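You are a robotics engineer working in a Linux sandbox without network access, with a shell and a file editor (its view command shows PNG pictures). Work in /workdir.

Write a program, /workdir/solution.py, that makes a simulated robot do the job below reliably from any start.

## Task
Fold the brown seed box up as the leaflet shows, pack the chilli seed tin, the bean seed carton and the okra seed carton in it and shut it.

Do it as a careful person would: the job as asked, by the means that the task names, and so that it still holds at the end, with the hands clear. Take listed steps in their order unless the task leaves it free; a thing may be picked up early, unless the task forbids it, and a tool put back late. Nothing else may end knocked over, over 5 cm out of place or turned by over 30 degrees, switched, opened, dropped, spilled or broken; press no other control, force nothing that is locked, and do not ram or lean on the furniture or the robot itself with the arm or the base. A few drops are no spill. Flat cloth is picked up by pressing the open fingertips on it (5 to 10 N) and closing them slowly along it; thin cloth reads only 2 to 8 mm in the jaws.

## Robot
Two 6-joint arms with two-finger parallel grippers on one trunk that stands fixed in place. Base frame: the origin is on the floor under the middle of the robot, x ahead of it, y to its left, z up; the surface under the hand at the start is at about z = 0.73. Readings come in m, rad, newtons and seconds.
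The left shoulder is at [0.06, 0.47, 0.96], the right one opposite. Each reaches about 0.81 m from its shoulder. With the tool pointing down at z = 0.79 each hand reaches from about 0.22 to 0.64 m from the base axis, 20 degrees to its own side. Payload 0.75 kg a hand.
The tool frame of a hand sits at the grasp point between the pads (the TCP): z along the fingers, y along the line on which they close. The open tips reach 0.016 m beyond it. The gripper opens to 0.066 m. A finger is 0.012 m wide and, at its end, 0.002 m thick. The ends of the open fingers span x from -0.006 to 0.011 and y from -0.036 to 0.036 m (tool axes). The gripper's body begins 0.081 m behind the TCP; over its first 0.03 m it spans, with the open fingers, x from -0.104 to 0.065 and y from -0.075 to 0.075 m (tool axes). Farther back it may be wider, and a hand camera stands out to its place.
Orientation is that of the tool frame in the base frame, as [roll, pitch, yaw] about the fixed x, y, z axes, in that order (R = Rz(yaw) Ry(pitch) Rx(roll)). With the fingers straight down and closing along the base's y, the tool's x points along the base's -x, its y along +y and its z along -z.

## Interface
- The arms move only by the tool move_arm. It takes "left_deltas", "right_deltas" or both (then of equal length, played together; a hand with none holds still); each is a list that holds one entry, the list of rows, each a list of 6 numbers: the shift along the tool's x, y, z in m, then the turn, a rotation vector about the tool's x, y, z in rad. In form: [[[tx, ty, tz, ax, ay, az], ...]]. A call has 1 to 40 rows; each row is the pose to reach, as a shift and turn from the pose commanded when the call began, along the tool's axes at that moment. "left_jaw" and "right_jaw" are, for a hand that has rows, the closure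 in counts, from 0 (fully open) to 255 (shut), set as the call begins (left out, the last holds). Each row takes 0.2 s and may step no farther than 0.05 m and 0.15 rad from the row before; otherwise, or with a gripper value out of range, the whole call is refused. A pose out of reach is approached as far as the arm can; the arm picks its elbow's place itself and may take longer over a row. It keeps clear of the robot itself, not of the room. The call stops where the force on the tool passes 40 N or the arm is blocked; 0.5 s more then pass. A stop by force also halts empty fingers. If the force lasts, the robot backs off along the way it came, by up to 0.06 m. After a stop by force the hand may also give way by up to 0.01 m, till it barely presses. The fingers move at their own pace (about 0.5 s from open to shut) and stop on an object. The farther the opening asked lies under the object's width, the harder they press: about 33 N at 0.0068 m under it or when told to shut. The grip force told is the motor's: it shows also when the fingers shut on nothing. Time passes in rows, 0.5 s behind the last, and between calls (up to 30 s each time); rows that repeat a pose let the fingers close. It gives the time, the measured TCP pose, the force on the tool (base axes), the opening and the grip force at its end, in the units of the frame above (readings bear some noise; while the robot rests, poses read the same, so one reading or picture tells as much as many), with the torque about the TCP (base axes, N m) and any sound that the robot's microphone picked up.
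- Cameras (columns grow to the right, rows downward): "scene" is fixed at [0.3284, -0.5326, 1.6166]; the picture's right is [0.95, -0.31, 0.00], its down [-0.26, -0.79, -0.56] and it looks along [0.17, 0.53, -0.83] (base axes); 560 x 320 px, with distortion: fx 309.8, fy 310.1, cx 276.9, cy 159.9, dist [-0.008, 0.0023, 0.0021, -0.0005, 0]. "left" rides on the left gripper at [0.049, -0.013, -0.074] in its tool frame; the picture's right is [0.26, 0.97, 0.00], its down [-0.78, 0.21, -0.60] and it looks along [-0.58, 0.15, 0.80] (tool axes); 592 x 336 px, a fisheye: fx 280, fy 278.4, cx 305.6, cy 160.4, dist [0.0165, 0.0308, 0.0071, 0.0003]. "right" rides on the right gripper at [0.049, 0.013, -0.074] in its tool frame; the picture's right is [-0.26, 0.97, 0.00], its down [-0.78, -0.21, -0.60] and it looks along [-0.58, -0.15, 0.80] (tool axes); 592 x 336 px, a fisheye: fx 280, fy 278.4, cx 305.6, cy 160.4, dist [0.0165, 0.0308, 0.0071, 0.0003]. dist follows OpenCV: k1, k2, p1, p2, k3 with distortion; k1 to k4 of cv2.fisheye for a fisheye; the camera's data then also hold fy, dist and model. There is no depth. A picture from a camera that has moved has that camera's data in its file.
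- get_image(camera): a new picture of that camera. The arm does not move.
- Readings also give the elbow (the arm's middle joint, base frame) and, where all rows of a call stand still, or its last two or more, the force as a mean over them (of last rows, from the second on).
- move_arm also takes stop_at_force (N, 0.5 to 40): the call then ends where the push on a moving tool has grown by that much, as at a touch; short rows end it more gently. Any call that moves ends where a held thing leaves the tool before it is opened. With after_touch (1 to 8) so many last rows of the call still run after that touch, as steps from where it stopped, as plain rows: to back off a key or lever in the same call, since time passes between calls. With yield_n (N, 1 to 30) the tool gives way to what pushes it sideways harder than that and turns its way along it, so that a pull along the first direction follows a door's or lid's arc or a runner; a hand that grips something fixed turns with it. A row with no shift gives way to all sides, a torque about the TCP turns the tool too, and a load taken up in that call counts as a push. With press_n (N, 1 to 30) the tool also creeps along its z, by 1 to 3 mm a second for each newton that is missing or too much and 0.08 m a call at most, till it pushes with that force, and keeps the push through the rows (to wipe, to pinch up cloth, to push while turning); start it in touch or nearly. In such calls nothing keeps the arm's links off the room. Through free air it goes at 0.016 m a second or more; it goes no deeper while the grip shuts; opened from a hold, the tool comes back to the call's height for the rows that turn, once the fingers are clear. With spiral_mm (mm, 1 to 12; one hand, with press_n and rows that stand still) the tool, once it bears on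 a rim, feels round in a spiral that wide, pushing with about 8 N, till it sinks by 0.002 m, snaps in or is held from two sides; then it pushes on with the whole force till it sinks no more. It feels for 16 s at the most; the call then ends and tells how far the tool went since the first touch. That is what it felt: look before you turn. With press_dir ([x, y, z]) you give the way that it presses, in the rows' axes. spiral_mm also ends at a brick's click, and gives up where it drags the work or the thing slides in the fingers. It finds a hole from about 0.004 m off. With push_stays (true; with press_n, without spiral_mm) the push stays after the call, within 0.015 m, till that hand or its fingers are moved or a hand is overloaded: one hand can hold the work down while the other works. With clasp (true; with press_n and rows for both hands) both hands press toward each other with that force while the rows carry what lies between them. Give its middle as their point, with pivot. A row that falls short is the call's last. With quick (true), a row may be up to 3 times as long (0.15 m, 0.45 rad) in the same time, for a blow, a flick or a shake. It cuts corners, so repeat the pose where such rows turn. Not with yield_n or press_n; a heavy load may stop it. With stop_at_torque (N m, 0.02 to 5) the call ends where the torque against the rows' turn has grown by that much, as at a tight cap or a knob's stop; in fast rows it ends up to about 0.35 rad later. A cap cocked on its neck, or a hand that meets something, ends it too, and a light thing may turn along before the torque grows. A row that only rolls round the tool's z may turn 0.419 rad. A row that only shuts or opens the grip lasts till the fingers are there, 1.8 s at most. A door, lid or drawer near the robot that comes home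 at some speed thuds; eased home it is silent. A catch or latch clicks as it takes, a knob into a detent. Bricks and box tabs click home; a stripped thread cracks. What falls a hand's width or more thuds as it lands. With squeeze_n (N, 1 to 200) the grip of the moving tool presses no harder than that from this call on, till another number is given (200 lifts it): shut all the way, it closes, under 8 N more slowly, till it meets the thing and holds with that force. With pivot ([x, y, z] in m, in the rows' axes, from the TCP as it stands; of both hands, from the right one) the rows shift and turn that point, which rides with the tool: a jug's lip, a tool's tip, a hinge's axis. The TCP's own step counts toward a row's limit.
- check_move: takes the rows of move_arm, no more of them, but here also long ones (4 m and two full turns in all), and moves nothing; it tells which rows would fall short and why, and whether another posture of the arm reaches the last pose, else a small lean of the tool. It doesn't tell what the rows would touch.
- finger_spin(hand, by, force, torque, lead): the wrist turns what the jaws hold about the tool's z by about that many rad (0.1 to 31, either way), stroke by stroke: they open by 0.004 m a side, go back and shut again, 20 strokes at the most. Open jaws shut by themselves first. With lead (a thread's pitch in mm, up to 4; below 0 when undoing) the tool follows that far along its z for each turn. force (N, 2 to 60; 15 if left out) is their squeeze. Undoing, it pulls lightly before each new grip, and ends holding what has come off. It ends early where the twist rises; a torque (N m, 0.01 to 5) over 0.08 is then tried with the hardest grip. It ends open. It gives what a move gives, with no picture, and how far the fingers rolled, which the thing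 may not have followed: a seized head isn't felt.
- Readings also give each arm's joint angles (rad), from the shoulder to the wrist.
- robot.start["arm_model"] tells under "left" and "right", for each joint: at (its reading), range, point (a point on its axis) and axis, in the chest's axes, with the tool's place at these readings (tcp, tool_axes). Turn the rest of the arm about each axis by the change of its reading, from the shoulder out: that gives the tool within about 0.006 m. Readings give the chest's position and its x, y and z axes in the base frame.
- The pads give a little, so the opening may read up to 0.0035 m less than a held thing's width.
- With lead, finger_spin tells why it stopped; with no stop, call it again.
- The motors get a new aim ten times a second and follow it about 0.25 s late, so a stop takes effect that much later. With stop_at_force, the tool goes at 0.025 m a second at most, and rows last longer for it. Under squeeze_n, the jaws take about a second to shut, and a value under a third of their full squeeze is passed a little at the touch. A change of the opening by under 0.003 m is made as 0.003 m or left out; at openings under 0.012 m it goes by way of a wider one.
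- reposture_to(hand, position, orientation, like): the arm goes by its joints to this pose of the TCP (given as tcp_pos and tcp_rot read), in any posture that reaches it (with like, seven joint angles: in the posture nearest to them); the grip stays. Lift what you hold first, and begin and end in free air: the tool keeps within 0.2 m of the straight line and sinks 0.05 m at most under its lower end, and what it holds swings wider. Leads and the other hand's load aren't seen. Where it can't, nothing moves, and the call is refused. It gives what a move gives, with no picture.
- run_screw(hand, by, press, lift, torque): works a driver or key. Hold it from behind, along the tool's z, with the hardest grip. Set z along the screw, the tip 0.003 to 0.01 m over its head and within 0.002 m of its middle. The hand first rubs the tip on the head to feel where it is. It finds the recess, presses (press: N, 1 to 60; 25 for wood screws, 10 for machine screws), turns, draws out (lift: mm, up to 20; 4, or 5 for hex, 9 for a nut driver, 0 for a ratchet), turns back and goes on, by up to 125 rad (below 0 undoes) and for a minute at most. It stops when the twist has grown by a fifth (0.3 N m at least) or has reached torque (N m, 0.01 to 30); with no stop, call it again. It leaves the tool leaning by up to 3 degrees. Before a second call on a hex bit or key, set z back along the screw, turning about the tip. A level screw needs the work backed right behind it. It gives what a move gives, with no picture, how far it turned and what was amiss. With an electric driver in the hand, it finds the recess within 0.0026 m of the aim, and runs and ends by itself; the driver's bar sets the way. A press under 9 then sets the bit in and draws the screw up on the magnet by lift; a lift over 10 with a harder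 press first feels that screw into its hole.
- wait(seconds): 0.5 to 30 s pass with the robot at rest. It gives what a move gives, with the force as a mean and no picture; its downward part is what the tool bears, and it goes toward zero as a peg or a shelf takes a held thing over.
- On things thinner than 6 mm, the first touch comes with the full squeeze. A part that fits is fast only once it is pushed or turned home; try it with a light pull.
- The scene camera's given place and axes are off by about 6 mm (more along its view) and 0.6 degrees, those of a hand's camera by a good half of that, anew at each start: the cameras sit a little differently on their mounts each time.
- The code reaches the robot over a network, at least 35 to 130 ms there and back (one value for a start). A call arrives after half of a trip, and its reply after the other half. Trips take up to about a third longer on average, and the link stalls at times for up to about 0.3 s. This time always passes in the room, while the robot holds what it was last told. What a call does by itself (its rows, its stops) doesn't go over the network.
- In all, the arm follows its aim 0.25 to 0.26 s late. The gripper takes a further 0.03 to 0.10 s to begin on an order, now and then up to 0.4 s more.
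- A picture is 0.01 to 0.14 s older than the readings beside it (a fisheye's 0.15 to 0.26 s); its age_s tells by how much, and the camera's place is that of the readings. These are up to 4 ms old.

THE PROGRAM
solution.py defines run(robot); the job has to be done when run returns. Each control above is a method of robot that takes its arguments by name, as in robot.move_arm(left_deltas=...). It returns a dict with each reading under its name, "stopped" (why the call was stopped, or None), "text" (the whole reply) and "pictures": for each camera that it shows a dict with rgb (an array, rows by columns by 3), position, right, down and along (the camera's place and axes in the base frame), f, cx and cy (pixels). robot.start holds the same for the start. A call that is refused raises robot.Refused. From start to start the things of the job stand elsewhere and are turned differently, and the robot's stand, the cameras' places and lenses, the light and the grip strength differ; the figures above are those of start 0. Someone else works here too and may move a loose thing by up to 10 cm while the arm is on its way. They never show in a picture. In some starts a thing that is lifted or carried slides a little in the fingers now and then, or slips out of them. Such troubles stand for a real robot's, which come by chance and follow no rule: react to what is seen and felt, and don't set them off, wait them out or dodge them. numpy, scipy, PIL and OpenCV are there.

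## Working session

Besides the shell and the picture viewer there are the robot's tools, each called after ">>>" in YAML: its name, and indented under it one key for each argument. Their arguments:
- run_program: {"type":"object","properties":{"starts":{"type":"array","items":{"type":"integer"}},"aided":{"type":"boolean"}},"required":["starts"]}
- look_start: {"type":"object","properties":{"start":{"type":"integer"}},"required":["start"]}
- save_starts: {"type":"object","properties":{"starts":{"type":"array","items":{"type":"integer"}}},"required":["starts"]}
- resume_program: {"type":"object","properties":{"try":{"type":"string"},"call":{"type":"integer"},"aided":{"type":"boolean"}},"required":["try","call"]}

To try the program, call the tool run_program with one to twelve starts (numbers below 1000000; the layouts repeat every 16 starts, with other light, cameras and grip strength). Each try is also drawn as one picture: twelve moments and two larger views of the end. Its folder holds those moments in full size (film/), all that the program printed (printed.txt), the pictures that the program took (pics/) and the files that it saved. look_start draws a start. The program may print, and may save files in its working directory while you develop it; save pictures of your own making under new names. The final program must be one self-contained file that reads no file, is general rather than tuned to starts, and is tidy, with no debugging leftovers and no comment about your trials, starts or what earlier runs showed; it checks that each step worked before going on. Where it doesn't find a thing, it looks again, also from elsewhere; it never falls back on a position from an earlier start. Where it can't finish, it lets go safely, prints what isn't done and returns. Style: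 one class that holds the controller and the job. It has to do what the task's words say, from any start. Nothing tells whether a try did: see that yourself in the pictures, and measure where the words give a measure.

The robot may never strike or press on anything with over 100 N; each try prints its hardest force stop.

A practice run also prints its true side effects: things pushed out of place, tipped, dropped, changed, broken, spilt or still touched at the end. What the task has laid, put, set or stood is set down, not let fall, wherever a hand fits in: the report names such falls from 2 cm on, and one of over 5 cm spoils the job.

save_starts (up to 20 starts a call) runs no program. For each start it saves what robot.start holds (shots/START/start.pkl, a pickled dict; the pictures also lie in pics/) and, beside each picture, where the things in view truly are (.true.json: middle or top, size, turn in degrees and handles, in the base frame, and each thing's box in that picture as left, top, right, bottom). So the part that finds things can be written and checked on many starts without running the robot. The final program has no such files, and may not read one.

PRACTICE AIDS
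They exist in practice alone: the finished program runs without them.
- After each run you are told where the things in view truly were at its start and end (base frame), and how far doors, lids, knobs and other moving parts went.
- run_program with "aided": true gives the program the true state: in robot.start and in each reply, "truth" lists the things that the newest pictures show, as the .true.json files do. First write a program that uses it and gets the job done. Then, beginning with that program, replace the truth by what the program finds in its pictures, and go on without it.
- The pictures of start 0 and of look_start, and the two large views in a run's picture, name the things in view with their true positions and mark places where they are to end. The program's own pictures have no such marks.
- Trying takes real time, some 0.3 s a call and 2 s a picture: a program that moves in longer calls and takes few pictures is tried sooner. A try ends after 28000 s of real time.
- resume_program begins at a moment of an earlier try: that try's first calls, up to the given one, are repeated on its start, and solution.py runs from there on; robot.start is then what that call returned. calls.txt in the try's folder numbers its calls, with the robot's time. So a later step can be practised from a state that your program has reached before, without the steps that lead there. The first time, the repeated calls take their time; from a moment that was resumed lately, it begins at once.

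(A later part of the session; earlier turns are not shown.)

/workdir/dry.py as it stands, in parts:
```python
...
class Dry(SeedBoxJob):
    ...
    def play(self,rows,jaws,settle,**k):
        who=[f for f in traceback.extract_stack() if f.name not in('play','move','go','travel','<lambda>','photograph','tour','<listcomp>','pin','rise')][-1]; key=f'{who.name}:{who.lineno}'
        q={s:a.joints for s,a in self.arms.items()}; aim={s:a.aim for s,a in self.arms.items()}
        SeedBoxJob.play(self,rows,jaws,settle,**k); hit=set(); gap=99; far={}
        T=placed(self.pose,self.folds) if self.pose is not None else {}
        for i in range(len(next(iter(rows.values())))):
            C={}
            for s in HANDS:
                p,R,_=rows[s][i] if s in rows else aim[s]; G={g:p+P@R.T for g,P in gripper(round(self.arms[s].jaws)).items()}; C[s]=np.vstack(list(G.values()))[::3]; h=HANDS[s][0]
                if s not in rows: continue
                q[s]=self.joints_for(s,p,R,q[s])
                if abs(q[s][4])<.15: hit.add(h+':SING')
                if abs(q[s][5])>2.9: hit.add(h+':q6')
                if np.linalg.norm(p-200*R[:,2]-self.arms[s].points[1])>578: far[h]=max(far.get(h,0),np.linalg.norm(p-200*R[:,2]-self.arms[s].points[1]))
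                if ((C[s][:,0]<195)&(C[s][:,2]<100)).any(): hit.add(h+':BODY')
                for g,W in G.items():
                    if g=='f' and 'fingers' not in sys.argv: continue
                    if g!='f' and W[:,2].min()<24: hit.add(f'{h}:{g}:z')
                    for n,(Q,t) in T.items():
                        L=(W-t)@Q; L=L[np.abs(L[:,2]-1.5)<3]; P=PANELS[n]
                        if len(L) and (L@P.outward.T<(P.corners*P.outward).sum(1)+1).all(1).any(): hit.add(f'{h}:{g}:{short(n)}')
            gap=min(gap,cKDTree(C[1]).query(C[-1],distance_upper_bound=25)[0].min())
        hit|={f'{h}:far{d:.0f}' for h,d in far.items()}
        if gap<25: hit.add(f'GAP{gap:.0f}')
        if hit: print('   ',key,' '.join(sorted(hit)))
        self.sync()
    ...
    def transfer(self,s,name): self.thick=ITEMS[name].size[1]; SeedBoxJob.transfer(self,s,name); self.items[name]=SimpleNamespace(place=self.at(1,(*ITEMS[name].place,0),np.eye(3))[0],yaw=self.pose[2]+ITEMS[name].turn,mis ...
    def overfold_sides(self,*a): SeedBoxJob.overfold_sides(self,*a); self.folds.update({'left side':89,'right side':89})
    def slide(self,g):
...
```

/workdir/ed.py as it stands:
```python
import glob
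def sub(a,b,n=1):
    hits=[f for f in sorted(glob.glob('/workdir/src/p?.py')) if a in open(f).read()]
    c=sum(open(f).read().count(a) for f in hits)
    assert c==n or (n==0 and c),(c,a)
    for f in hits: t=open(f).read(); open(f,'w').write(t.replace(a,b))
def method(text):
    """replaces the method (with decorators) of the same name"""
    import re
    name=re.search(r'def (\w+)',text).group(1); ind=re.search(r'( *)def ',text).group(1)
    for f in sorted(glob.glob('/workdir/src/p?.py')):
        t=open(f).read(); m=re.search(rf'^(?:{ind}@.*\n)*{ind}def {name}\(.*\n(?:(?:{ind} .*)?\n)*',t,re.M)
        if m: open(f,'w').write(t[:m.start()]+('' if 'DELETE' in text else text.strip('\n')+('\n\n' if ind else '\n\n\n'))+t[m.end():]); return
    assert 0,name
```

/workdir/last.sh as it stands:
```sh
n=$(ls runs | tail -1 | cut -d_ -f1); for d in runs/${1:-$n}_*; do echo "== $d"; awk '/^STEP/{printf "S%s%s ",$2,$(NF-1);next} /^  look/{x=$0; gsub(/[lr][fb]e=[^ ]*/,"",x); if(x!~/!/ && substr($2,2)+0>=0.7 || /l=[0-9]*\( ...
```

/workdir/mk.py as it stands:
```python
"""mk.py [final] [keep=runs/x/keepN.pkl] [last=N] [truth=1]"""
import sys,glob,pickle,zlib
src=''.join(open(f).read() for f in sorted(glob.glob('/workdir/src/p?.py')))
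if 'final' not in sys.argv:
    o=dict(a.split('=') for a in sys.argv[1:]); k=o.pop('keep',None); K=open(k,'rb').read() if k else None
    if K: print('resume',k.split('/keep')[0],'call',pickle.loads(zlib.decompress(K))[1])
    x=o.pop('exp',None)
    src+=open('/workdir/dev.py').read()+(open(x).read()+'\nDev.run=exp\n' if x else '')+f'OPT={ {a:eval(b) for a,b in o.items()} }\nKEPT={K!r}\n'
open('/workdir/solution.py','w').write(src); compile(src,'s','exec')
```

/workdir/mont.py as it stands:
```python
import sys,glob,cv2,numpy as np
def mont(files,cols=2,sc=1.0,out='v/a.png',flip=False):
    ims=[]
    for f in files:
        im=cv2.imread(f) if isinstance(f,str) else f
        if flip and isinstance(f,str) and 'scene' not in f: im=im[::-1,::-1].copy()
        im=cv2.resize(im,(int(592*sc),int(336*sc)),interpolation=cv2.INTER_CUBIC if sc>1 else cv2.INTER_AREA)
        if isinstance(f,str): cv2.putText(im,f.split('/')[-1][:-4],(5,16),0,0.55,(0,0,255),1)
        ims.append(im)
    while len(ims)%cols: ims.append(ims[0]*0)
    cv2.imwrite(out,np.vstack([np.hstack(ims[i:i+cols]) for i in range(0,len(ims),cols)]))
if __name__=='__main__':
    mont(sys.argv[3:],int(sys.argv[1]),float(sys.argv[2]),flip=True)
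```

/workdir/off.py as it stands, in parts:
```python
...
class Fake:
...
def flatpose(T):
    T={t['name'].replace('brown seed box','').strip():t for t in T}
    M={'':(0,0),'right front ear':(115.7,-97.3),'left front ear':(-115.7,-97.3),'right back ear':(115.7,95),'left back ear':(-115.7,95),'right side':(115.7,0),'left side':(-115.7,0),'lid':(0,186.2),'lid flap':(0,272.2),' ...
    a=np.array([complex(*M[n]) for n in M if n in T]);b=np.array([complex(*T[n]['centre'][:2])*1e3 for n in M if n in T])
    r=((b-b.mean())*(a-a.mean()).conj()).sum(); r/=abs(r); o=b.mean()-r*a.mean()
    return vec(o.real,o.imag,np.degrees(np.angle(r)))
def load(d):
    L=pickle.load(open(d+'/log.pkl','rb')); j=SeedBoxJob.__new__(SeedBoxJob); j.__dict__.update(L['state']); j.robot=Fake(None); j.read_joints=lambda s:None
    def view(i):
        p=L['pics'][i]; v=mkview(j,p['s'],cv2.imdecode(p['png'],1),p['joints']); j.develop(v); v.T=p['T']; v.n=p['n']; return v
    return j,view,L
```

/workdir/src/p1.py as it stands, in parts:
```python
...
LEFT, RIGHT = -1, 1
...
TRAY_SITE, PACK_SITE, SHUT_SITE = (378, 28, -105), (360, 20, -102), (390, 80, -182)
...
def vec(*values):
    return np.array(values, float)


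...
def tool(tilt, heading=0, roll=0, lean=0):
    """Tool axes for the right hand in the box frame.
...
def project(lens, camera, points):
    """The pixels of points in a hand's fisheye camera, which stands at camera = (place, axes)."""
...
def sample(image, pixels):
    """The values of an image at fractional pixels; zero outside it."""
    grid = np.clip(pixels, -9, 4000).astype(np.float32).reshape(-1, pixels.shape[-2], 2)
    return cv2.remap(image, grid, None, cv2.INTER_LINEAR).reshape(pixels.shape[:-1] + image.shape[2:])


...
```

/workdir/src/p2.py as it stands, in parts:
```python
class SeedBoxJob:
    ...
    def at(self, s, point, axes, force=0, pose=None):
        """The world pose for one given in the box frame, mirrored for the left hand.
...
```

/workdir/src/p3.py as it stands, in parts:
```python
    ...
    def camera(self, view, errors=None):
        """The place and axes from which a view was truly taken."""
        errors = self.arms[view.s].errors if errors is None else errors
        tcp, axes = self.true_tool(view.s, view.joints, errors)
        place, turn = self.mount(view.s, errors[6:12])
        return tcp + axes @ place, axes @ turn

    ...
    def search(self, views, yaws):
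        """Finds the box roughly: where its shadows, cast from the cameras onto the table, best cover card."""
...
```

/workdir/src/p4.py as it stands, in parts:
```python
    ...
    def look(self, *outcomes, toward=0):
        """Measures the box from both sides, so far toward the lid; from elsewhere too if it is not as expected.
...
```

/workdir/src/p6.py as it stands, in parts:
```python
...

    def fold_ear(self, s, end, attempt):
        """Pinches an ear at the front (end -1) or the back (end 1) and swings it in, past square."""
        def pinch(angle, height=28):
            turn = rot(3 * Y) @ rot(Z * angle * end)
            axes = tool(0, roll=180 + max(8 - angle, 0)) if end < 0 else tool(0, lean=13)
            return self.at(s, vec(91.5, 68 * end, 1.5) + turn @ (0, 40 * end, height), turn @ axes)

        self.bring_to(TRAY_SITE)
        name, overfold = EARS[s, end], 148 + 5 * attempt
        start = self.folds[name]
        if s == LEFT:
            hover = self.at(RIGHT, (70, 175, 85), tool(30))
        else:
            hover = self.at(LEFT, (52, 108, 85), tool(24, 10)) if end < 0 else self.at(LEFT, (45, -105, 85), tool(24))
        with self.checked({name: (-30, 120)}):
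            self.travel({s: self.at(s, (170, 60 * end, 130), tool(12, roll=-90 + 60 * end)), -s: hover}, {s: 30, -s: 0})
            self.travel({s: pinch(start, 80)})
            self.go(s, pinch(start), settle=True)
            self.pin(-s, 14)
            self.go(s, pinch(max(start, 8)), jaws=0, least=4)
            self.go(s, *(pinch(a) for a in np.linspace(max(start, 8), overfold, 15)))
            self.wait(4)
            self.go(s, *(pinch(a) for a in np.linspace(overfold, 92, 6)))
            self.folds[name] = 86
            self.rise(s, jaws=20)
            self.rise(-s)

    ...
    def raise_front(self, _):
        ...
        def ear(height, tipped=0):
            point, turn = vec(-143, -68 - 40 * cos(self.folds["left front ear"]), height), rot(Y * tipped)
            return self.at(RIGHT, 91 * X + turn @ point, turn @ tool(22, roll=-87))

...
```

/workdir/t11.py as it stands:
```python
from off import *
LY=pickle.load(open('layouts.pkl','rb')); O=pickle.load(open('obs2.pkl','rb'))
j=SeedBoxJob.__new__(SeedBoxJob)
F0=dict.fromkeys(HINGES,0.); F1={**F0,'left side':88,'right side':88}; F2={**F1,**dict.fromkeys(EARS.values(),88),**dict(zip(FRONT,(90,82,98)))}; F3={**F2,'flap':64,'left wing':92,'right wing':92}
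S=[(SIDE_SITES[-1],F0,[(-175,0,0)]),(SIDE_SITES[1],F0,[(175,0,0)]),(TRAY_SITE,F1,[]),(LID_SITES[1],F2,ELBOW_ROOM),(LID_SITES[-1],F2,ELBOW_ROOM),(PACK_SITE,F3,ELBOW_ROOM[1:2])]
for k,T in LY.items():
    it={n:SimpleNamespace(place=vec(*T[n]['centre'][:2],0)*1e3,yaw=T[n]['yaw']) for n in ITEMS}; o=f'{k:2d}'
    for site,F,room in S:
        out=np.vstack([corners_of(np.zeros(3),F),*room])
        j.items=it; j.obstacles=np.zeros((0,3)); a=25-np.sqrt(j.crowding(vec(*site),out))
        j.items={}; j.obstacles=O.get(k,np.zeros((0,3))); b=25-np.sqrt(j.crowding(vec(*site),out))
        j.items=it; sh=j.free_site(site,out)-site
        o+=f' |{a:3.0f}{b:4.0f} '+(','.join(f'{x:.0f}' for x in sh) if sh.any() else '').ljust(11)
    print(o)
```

```bash
cd /workdir && cat src/p7.py src/p8.py
```

```text
    # ---------------------------------------------------------------- folding the lid

    def float_lid(self, attempt):
        """Tips the tray over the pinned lid. That sets the lid's crease, so that its rim then stands off the table."""
        def tipped(angle):
            hinge = vec(0, 119.5, 1.5)
            return self.at(LEFT, hinge + rot(-X * angle) @ (vec(3, -68, 25) - hinge), tool(14, roll=90, lean=-angle))

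        self.bring_to(LID_SITES[RIGHT], ELBOW_ROOM)
        with self.checked({"lid": (0, 40)}, toward=100):
            self.grip_wall(14)
            self.go(RIGHT, self.at(RIGHT, (40, 150, 80), tool(25)))
            self.pin(RIGHT, 12)
            self.go(LEFT, *(tipped(a) for a in np.linspace(0, 45 + 4 * attempt, 8)))
            self.wait(3)
            self.go(LEFT, *(tipped(a) for a in (32, 22, 12)))
            self.rise(RIGHT)
            self.go(LEFT, tipped(6), tipped(0))
            self.folds["lid"] = 13
            self.rise(LEFT, jaws=30)

    def fold_flap(self, attempt):
        """Folds the flap with a finger that comes under it from the side. It stays springy enough to hold the lid."""
        def under(angle, x, off, force=0, radius=28):
            point = vec(x, 252.5, 1.5) + radius * swing(Y, angle) + off * swing(Y, angle + 90)
            axes = fork(np.interp(angle, (60, 130), (46, 36)), swing(Y, min(angle, 85) + 90))
            return self.finger(RIGHT, point, axes, 64, force * swing(Y, angle + 90))

        def arc(angle):
            return under(angle, np.interp(angle, (30, 90), (57, 54)), np.interp(angle, (20, 50, 90), (-9, -7, -2)),
                         np.interp(angle, (15, 40, 100), (5, 4, 3.5)))

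        def holder(height, force=0):
            return self.at(LEFT, (15, 170, height), tool(32, 45), force)

        self.bring_to(LID_SITES[RIGHT], ELBOW_ROOM)
        self.lift_lid()
        with self.checked({"flap": (0, 90)}, toward=100):
            self.travel({RIGHT: under(0, 128, 90), LEFT: holder(90)}, {RIGHT: 64, LEFT: 0})
            self.move({RIGHT: [under(0, 130, 8)], LEFT: [holder(35)]}, settle=True)
            self.go(LEFT, holder(12), least=2)
            self.go(RIGHT, under(0, 90, 4), under(0, 59, 4), least=3)
            self.go(LEFT, holder(3), holder(3, 22), least=4)
            self.go(RIGHT, *(arc(a) for a in np.linspace(20, 122 + 6 * attempt, 20)))
            self.wait(5)
            self.go(RIGHT, *(under(a, 54, -4) for a in range(110, 59, -10)),
                    under(55, 110, -4, radius=40), under(70, 110, -4, radius=90))
            self.folds["flap"] = 66
            self.rise(LEFT)

    def fold_wing(self, s, attempt):
        """Lays a wing nearly flat onto the pinned lid, so that it springs back to just past square."""
        def under(x, z, force=0, tilt=46):
            return self.finger(s, (x, 200, z), tool(tilt, 0 if s == RIGHT else 15), 65, force)

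        def arc(angle, effort=0):
            force = effort * np.interp(angle, (0, 30, 90, 170), (0, 3, 5, 7)) * swing(X, angle + 90)
            return under(87 + 28 * cos(angle) + 2 * sin(angle), 28 * sin(angle) + max(0, -4 * cos(angle)), force,
                         np.interp(angle, (60, 130), (46, 36)))

        def holder(height, force=0):
            return self.at(-s, (20, 160, height), tool(30, 45 if s == RIGHT else 15), force)

        name, overfold = f"{HANDS[s]} wing", min(166 + 4 * attempt, 174)
        self.lift_lid()
        self.bring_to(LID_SITES[s], ELBOW_ROOM)
        with self.checked({name: (0, 120)}, toward=100):
            self.travel({s: under(165, 90), -s: holder(100)}, {s: 60, -s: 0})
            self.move({s: [under(165, 10), under(150, 5)], -s: [holder(45)]}, settle=True)
            self.go(s, under(135, 3), under(119, 3), least=3)
            self.go(-s, holder(3), holder(3, 18), least=4)
            self.go(s, *(arc(a, 1) for a in np.linspace(20, overfold, 11)), least=2)
            self.wait(4)
            self.go(s, *(arc(a) for a in np.linspace(overfold, 70, 7)), under(115, 35), under(135, 85))
            self.folds[name] = 92
            self.rise(-s)

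    def lift_lid(self):
        """Sees to it that a finger can get under the lid's rim."""
        self.achieve("creasing the lid", lambda: self.folds["lid"] > 6, self.float_lid)

    def fold_lid(self):
        self.achieve("folding the flap", lambda: self.folds["flap"] > 56, self.fold_flap)
        for s in (RIGHT, LEFT):
            name = f"{HANDS[s]} wing"
            self.achieve(f"folding the {name}", lambda: self.folds[name] > 88, partial(self.fold_wing, s))

    def raise_back(self, _):
        """Folds the back wall up, with the lid as its lever."""
        def under(wall, lid, x, off, force=0):
            axes = fork(np.interp(wall + lid, (50, 105), (46, 36)), swing(Y, min(wall + lid, 85) + 90))
            return self.finger(RIGHT, x * X + on_lid(wall, lid, 95, off), axes, 60, force * swing(Y, wall + lid + 90))

        self.lift_lid()
        self.bring_to(PACK_SITE, ELBOW_ROOM[1:2])
        with self.checked({"back wall": (0, 70)}):
            self.travel({RIGHT: under(0, 0, 150, 90), LEFT: self.at(LEFT, (30, -32, 90), tool(18, 20, 90))},
                        {RIGHT: 60, LEFT: 0})
            self.go(RIGHT, under(0, 0, 150, 8), settle=True)
            self.pin(LEFT, 20)
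            self.go(RIGHT, under(0, 0, 110, 3.5), under(0, 0, 78, 3.5), least=3)
            self.go(RIGHT, *(under(a, 15, np.interp(a, (10, 70), (74, 68)), np.interp(a, (10, 70), (-9, -2)), 2)
                             for a in np.linspace(0, 84, 18)))
            self.wait(4)
            self.go(RIGHT, *(under(a, 15, 68, -4) for a in range(80, 29, -10)), under(30, 15, 140, -4))
            self.folds.update({"back wall": 33, "lid": 15})
            self.rise(LEFT, RIGHT, height=130)

    def fold_back(self):
        self.achieve("raising the back wall", lambda: self.folds["back wall"] > 22, self.raise_back)

    # ---------------------------------------------------------------- packing

    def grasp(self, s, name, height, back=0):
        """The pose in which a hand takes an item where it was seen; moved back, it shows it to the camera."""
        item, seen = ITEMS[name], self.items[name]
        twist = 0 if item.round else wrap(seen.yaw - self.pose[2] - item.turn, 180)
        axes = rot(Z * twist) @ self.berth(s, name, 0)[1]
        return seen.place + height * Z + axes @ (20 * (back > 0), 0, -back), axes, np.zeros(3)

    def berth(self, s, name, height, outside=False):
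        """The pose in which a hand holds an item over its place in the box, or abreast of that outside it."""
        item = ITEMS[name]
        return self.at(s, (175 if outside else s * item.place[0], item.place[1], height),
                       tool(0) if item.turn else tool(18, roll=-90))

    def seek(self, name):
        """Looks for an item over the whole table, beginning where it was last seen."""
        spots = [vec(x, y, 0) for y in (-280, 300, -90, 90, -440, 440) for x in (340, 500)]
        if name in self.items:
            spots.sort(key=lambda spot: np.linalg.norm(spot - self.items[name].place))
        for spot in spots:
            s = LEFT if spot[1] > 0 else RIGHT
            axes = self.at(s, spot, tool(14, roll=-90), pose=AHEAD)[1]
            self.travel({-s: self.aside(-s)})
            seen = self.sight(self.photograph({s: (spot + axes @ (110, 0, -250), axes, np.zeros(3))}), name)
            if seen:
                return seen
        raise RuntimeError(f"the {name} is nowhere to be seen")

    def close_in(self, name):
        """Nears an item, look by look, till it lies just before the fingers. Gives the hand."""
        s, near = None, False
        for _ in range(7):
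            before = self.items[name]
            if s is None or s * before.place[1] > 60:
                s = LEFT if before.place[1] > self.pose[1] else RIGHT
                self.travel({hand: self.aside(hand) for hand in HANDS})
            views = self.photograph({s: self.grasp(s, name, 6, 60 if near else 130)})
            seen = self.items[name] = self.sight(views, name) or self.seek(name)
            shift = np.linalg.norm(seen.place - before.place)
            if near and shift < 10:
                return s
            near = shift < 30
        raise RuntimeError(f"the {name} could not be made out")

    def transfer(self, s, name):
        """Picks an item up, carries it low and sets it down at its place in the box."""
        def held():
            return abs(self.width(s) - width + 1) < 4

        width = ITEMS[name].size[1]
        inside = clearance(self.pose, PANELS["floor"].corners, self.items[name].place[None]) < 0
        way = [self.grasp(s, name, 6), self.grasp(s, name, 34)]
        if not inside:
            way += [self.berth(s, name, 34, True), self.berth(s, name, 68, True), self.berth(s, name, 68)]
        self.go(s, self.grasp(s, name, 60), way[1], jaws=min(width + (12 if inside else 26), OPEN), settle=True)
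        self.go(s, way[0], least=3)
        self.go(s, way[0], jaws=0, least=8, squeeze_n=6)
        if not held():
            raise RuntimeError(f"the {name} is not in the fingers")
        try:
            self.go(s, *way[1:], self.berth(s, name, 34), self.berth(s, name, 26), step=20, least=2, settle=True)
        except RuntimeError:
            if held():
                self.go(s, self.grasp(s, name, max(self.arms[s].aim[0][2], 6)), way[0])
            raise
        self.go(s, self.berth(s, name, 8), least=3)
        self.go(s, self.berth(s, name, 8), jaws=width + 7, least=5)
        self.go(s, self.berth(s, name, 100))

    def stowed(self, name):
        """Whether the item was last seen lying at its place in the box."""
        item, seen = ITEMS[name], self.items[name]
        twist = 0 if item.round else wrap(seen.yaw - self.pose[2] - item.turn, 180)
        return np.linalg.norm(seen.place - self.berth(RIGHT, name, 0)[0]) + abs(twist) / 3 < 15

    def pack(self, name):
        """Packs an item till it is seen at its place; if it was moved or has slipped, it is found anew."""
        def act(_):
            with self.checked():
                s = self.close_in(name)
                if not self.stowed(name):
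                    self.transfer(s, name)
            if not self.stowed(name):
                self.items[name] = self.sight(self.views, name) or self.seek(name)

        self.bring_to(PACK_SITE, slack=2)
        self.achieve(f"packing the {name}", partial(self.stowed, name), act, tries=6)
        del self.items[name]

    # ---------------------------------------------------------------- shutting

    def in_front(self, y, z, force=0, tilt=45):
        """A pose of the left hand with both fingers side by side, pointing at the box from its front."""
        return self.at(LEFT, (0, y, z), tool(tilt, 90, 90), force)

    def behind(self, wall, lid, along, tilt, opening=OPEN, push=0, brace=0, off=-1.5):
        """A pose of the right hand with its upper finger on the lid; the lower one braces the back wall."""
        opening += 5 * (wall + lid + tilt < 180)
        return self.finger(RIGHT, on_lid(wall, lid, along, off), tool(tilt, -90), -opening,
                           push * swing(Y, wall + lid + 90) - brace * Y)

    def set_back_wall(self):
        """Pushes the back wall upright for a while, so that it later rises before the lid bends."""
        rising = ((25, 15, 122, 65), (40, 17, 118, 65), (55, 20, 95, 62), (66, 20, 58, 60), (76, 18, 20, 60),
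                  (88, 18, 4, 60))
        sinking = ((76, 18, 20, 60), (60, 18, 45, 60), (40, 18, 45, 60))
        self.go(RIGHT, *(self.behind(*row, 0, 200 / (48 + row[2])) for row in rising), least=5, hold=10)
        self.go(RIGHT, *(self.behind(*row, 0) for row in sinking), least=4)

    def lower_lid(self):
        """Swings the lid over till its wings are between the sides."""
        arc = ((47, 18, 52, 60), (60, 18, 53, 63), (75, 20, 55, 65), (90, 30, 57, 64), (90, 42, 57, 54),
               (90, 54, 57, 44), (90, 63, 56, 37))
        self.go(RIGHT, self.behind(40, 18, 62, 60), jaws=OPEN, least=4, settle=True)
        self.go(RIGHT, *(self.behind(*row, push=(row[0] + row[1] - 65) / 25) for row in arc), least=5)
        if self.shortfall(RIGHT) > 12:
            raise RuntimeError("the lid is caught")

    def tuck_flap(self):
        """Bends the flap in and keeps it so while the lid comes down, till it is behind the front wall."""
        def on_flap(lid, flap, push=0, gap=0):
            face = swing(Y, 180 + lid + flap)
            point = on_lid(90, lid, 133) + np.interp(lid, (72, 81), (32, 15)) * swing(Y, 90 + lid + flap)
            point -= (1.5 + gap + 4.9 * abs(sin(45 + lid + flap))) * face
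            return self.in_front(*point[1:], push * face)

        def on_top(lid, _, push):
            return self.behind(90, lid, 56, 68 - lid / 2, push=(lid - 50) / 4, brace=0.7 * push)

        flap = self.folds["flap"]
        self.go(LEFT, self.in_front(-100, 35), self.in_front(-115, 140 - flap),
                on_flap(63, flap, gap=25), on_flap(63, flap, gap=8))
        for rows in ([*np.linspace((63, flap, 1), (65, 114, 4.5), 5), (72, 113, 4), (77, 108, 3)], [(81, 100, 3)]):
            self.move({LEFT: [on_flap(*row) for row in rows], RIGHT: [on_top(*row) for row in rows]}, least=5)
            if self.shortfall(LEFT) > 12:
                raise RuntimeError("the flap is caught")

    def press_lid(self):
        """Presses the lid home at its front edge and takes the hands off."""
        self.go(LEFT, self.in_front(-75, 62), self.in_front(-75, 100), self.in_front(-58, 90, tilt=20), least=3)
        self.move({LEFT: [self.in_front(-58, 53, force, 20) for force in (0, 6, 12)],
                   RIGHT: [self.behind(90, 90, 56, 24, brace=3, off=-5)]}, least=5)
        self.wait(5)
        self.go(RIGHT, *(self.at(RIGHT, point, tool(24, -90)) for point in ((0, 70, 70), (0, 150, 150))), least=3)
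        self.rise(LEFT, height=130)

    def close_lid(self, _):
        """The right hand brings the lid down from behind; the left steadies the box, then tucks the flap in."""
        self.bring_to(SHUT_SITE, slack=2)
        with self.checked({"back wall": (88, 88), "flap": (88, 88), "lid": (60, 96)},
                          {"back wall": (26, 50), "lid": (10, 30)},
                          {"back wall": (40, 54), "lid": (30, 60), "flap": (36, 80)},
                          {"back wall": (44, 54), "lid": (46, 60), "flap": (-24, 36)}):
            self.travel({RIGHT: self.aside(RIGHT)}, {RIGHT: 0})
            self.travel({LEFT: self.in_front(-100, 90), RIGHT: self.at(RIGHT, (0, 290, 130), tool(50, -90))},
                        {LEFT: OPEN})
            self.move({LEFT: [self.in_front(-90, 30)], RIGHT: [self.behind(8, 15, 140, 65, 0)]}, settle=True)
            self.go(LEFT, self.in_front(-77, 30), least=3)
            if self.folds["lid"] < 30:
                self.set_back_wall()
            self.lower_lid()
            self.tuck_flap()
            self.press_lid()

    def is_shut(self):
        """Whether the last views show the lid lying level and nothing of what is packed."""
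        hidden = not any(self.sight(self.views, name) for name in ITEMS)
        return hidden and self.folds["back wall"] + self.folds["lid"] > 174

    def shut(self):
        self.achieve("shutting the lid", self.is_shut, self.close_lid)
```

```bash
cd /workdir && cat > t12.py <<'E'
from off import *
runs={}
for d in sorted(glob.glob('runs/0[5-8]*/log.pkl')):
    d=d[:-8]
    if 'STEP 0' in open(d+'/out.txt').read(): runs[int(d.split('start')[1])]=d
xs=np.arange(120,380,2.); ys=np.arange(-420,420,6.)
G=np.stack(np.meshgrid(xs,ys,0,indexing='xy'),-1)[:,:,0]
ims=[]
for n,d in sorted(runs.items(),key=lambda x:x[0]%16):
    try:
        j,view,L=load(d); acc=0; w=0
        for i in range(12):
            v=view(i); a=j.arms[v.s]; px=project(a.lens,j.camera(v),G)
            m=sample(a.clear,px); c=sample(v.rgb.astype(np.float32),px); m=m*(0.02+(c.mean(2)>75))
            acc=acc+c*m[...,None]; w=w+m
        im=(acc/(w[...,None]+1e-6)).astype(np.uint8)[...,::-1].copy()
        for x in (200,250,300): im[::4,int((x-120)/2)]=(0,0,255)
        cv2.putText(im,f'{n%16}:{n} {j.table_edge:.0f}',(2,12),0,.4,(0,255,255),1); ims.append(im)
    except Exception as e: print(d,repr(e))
while len(ims)%9: ims.append(ims[0]*0)
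cv2.imwrite('/tmp/a.png',np.vstack([np.hstack(ims[i:i+9]) for i in range(0,len(ims),9)]))
E
python3 t12.py 2>&1 | tail -5
```

```text
runs/058_start114 AttributeError("'SeedBoxJob' object has no attribute 'table_edge'")
runs/058_start131 AttributeError("'SeedBoxJob' object has no attribute 'table_edge'")
runs/058_start148 AttributeError("'SeedBoxJob' object has no attribute 'table_edge'")
runs/058_start166 AttributeError("'SeedBoxJob' object has no attribute 'table_edge'")
runs/058_start183 AttributeError("'SeedBoxJob' object has no attribute 'table_edge'")
```

View /tmp/a.png

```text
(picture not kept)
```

```bash
cd /workdir && grep -n "STEP [34]" -A7 runs/076_start326/out.txt | cut -c1-150 | head -20; cat > t13.py <<'E'
from dry import *
import inspect,textwrap,re
src=open('src/p6.py').read(); m=re.search(r'    def fold_ear\(.*?\n\n    def fold_ears',src,re.S).group(0).rsplit('\n\n',1)[0]
old='self.at(LEFT, (45, -105, 85), tool(24))'
for new in [old,'self.at(LEFT, (52, -35, 85), tool(18))','self.at(LEFT, (50, -30, 85), tool(20, 25))','self.at(LEFT, (48, -25, 85), tool(24, 40))','self.at(LEFT, (48, -25, 85), tool(24, 40, 90))','self.at(LEFT, (50, -28, 85), tool(22, 35, 20))','self.at(LEFT, (70, 165, 85), tool(32, 20))','self.at(LEFT, (70, 175, 85), tool(32, 10))']:
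    g=dict(globals()); exec(textwrap.dedent(m.replace(old,new)),g)
    j=Dry(Fake(pickle.load(open('shots/6/start.pkl','rb')))); j.k=6; j.t=j.n=j.np=0
    j.pose=vec(*TRAY_SITE); j.items={}; j.obstacles=np.zeros((0,3)); j.folds.update({'left side':88,'right side':88,'left front ear':88,'right front ear':88,'left back ear':-15,'right back ear':-15})
    j.look(); print(new)
    try: g['fold_ear'](j,RIGHT,1,1)
    except RuntimeError as e: print(e)
E
python3 t13.py fingers
```

```text
15:STEP 3 folding the ears #129 t=278
16-  look9 q0.96 #143 [ 380.2   24.9 -104.6] err [-0.8  0.9  0.4] rs=86(86) rfe=85(86)
17-  look10 q0.96 #157 [ 379.    29.2 -105.2] err [ 0.   1.2 -0.2] lfe=85(86)
18-  look11 q0.96 #171 [ 378.6   27.3 -105.4] err [-0.4  1.3 -0.4] rs=82(83) rbe=81(82)
19-  look12 q0.96 #185 [ 377.6   26.5 -105.2] err [-0.4  1.5 -0.2] lbe=85(86)
20:STEP 4 folding the front wall #185 t=427
21-  look13 q0.96 #203 [ 379.7   24.1 -102.1] err [-0.3  1.1 -0.1] fw=45(45)
22-STEP 5 locking the inner wall #203 t=473
23-  look14 q0.98 #218 [ 380.    24.3 -101.9] err [0.  1.3 0.1] wt=50(45) ls=86(86)
24-  NOTE #233 ['heard: click, click']
25-  look15 q0.96 #238 [ 376.5   21.2 -101.8] err [0.5 1.2 0.2] fw=90(89) wt=82(82) iw=98(97) ls=90(90) lfe=90(90) rs=90(90) rfe=90(90)
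26-STEP 6 folding the flap and the wings #238 t=569
27-  look16 q0.95 #247 [ 335.    86.3 -111.7] err [0.  1.3 0.3]
self.at(LEFT, (45, -105, 85), tool(24))
    fold_ear:19 l:f:fw
    fold_ear:20 r:f:rbe
    fold_ear:21 r:f:rbe r:f:rs
    fold_ear:23 r:f:rs
    fold_ear:26 l:f:fw
self.at(LEFT, (52, -35, 85), tool(18))
    fold_ear:19 l:f:f l:f:ls
    fold_ear:20 r:f:rbe
    fold_ear:21 r:f:rbe r:f:rs
    fold_ear:23 r:f:rs
    fold_ear:26 l:f:f l:f:ls
self.at(LEFT, (50, -30, 85), tool(20, 25))
    fold_ear:19 l:f:f l:f:ls
    fold_ear:20 r:f:rbe
    fold_ear:21 r:f:rbe r:f:rs
    fold_ear:23 r:f:rs
    fold_ear:26 l:f:f l:f:ls
    look:811 GAP24
self.at(LEFT, (48, -25, 85), tool(24, 40))
    fold_ear:19 l:f:f l:f:lfe l:f:ls
    fold_ear:20 r:f:rbe
    fold_ear:21 r:f:rbe r:f:rs
    fold_ear:23 r:f:rs
    fold_ear:26 l:f:f l:f:lfe l:f:ls
self.at(LEFT, (48, -25, 85), tool(24, 40, 90))
    fold_ear:19 l:f:f l:f:lfe l:f:ls
    fold_ear:20 r:f:rbe
    fold_ear:21 r:f:rbe r:f:rs
    fold_ear:23 r:f:rs
    fold_ear:26 l:f:f l:f:lfe l:f:ls
self.at(LEFT, (50, -28, 85), tool(22, 35, 20))
    fold_ear:19 l:f:ls
    fold_ear:19 l:f:f l:f:lfe l:f:ls
    fold_ear:20 r:f:rbe
    fold_ear:21 r:f:rbe r:f:rs
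    fold_ear:23 r:f:rs
    fold_ear:26 l:f:f l:f:lfe l:f:ls
self.at(LEFT, (70, 165, 85), tool(32, 20))
    fold_ear:16 l:far578
    fold_ear:19 l:far579
    fold_ear:19 l:f:l l:far580
    fold_ear:20 r:f:rbe
    fold_ear:21 r:f:rbe r:f:rs
    fold_ear:23 r:f:rs
    fold_ear:26 l:f:l l:far580
self.at(LEFT, (70, 175, 85), tool(32, 10))
    fold_ear:16 l:far603
Letting go, as the left hand cannot reach [565.  50.  62.].
While letting go, the left hand cannot reach [565.  50. 120.].
While letting go, the left hand cannot reach [565.  50. 124.].
    look:811 l:far600
```

```bash
cd /workdir && sed -i "s/^for new in .*/for new in [old]+[f'self.at(LEFT, ({x}, {y}, 85), tool({t}))' for x,y,t in ((48,-32,'18'),(46,-32,'18'),(42,-30,'18'),(42,-36,'18'),(42,-42,'18'),(42,-28,'18, 15'),(40,-26,'20, 20'),(44,-30,'20, 20'))]:/" t13.py && sed 's/distance_upper_bound=25/distance_upper_bound=90/; s/if gap<25/if gap<90/' dry.py > dry2.py && sed -i 's/from dry import/from dry2 import/' t13.py && python3 t13.py fingers | grep -v look | sed 's/r:f:[a-z]*//g; s/fold_ear//' | tr -s ' \n' ' ' | sed 's/self.at/\n/g'
```

```text
(LEFT, (45, -105, 85), tool(24)) :16 GAP59 :19 l:f:fw :20 :21 GAP65 :23 GAP66 :25 GAP68 :26 GAP59 l:f:fw 
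(LEFT, (48, -32, 85), tool(18)) :16 GAP59 :19 GAP88 :19 GAP88 l:f:f :20 GAP83 :21 GAP24 :23 GAP24 :25 GAP45 :26 GAP37 l:f:f 
(LEFT, (46, -32, 85), tool(18)) :16 GAP59 :17 GAP89 :19 GAP86 :19 GAP86 l:f:f :20 GAP81 :21 GAP23 :23 GAP23 :25 GAP44 :26 GAP35 l:f:f 
(LEFT, (42, -30, 85), tool(18)) :16 GAP59 :17 GAP85 :18 GAP87 :19 GAP81 :19 GAP82 l:f:f :20 GAP77 :21 GAP19 :23 GAP19 :25 GAP41 :26 GAP31 l:f:f 
(LEFT, (42, -36, 85), tool(18)) :16 GAP59 :17 GAP87 :18 GAP87 :19 GAP84 :19 GAP84 l:f:f :20 GAP82 :21 GAP21 :23 GAP22 :25 GAP41 :26 GAP31 l:f:f 
(LEFT, (42, -42, 85), tool(18)) :16 GAP59 :17 GAP89 :18 GAP88 :19 GAP86 :19 GAP87 l:f:f :20 GAP86 :21 GAP25 :23 GAP24 :25 GAP41 :26 GAP31 l:f:f 
(LEFT, (42, -28, 85), tool(18, 15)) :16 GAP59 :19 GAP86 :19 GAP87 l:f:f :20 GAP78 :21 GAP22 :23 GAP22 :25 GAP37 :26 GAP34 l:f:f 
(LEFT, (40, -26, 85), tool(20, 20)) :16 GAP59 :19 GAP90 :19 l:f:f :20 GAP80 :21 GAP26 :23 GAP26 :25 GAP38 :26 GAP32 l:f:f 
(LEFT, (44, -30, 85), tool(20, 20)) :16 GAP59 :19 l:f:f l:f:ls :20 GAP85 :21 GAP31 :23 GAP31 :25 GAP43 :26 GAP36 l:f:f l:f:ls 
```

```bash
cd /workdir && python3 - <<'E'
from ed import *
sub("self.at(LEFT, (45, -105, 85), tool(24))","self.at(LEFT, (45, -41, 85), tool(18))")
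E
sed -i 's/j.free_site(site,out)/j.free_site(site,out,35 if F is F0 else 15)/' t11.py; python3 t11.py; python3 mk.py last=5
```

```text
 0 | 25  25             | 25  25             | 25  25             | 25  25             | 25  25             | 25  25            
 1 | 25  25             | 25  25             | 25  25             | 25  25             | 25  25             | 25  25            
 2 | 25   7 -15,0,0     | 21  11 -10,0,0     | 25  13 -10,0,0     | 25  25             | 25  25             | 25  25            
 3 | 25  21 -5,0,0      | 25  23             | 25  25             | 25  25             | 25  25             | 25  25            
 4 | 25  17 -5,0,0      | 25  13 -10,0,0     | 25  24             | 25  25             | 25  25             | 25  25            
 5 | 25  25             | 25  25             | 25  25             | 25  25             | 25  25             | 25  25            
 6 | 25  25             | 25  25             | 25  25             | 25  25             | 25  25             | 25  25            
 7 | 25 -31 -35,10,0    | 25 -26 -35,0,0     | 25 -28 -15,20,0    | 25  20 -5,0,0      | 25  21 -5,0,0      | 25  11 -10,0,0    
 8 | 25  25             | 25  25             | 25  25             | 25  25             | 25  25             | 25  25            
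 9 | 25  25             | 25  25             | 25  25             | 25  25             | 25  25             | 25  25            
10 | 25  25             | 25  25             | 25  25             | 25  25             | 25  25             | 25  25            
11 | 25  25             | 25  25             | 25  25             | 25  25             | 25  25             | 24  25            
12 | 25  25             | 25  25             | 25  25             | 25  25             | 25  25             | 25  25            
13 | 25  25             | 25  25             | 25  25             | 25  25             | 25  25             | 25  25            
14 | 25  25             | 25  25             | 25  25             | 25  25             | 25  25             | 25  25            
15 | 25  25             | 25  25             | 25  25             | 25  25             | 25  25             | 25  25            
```

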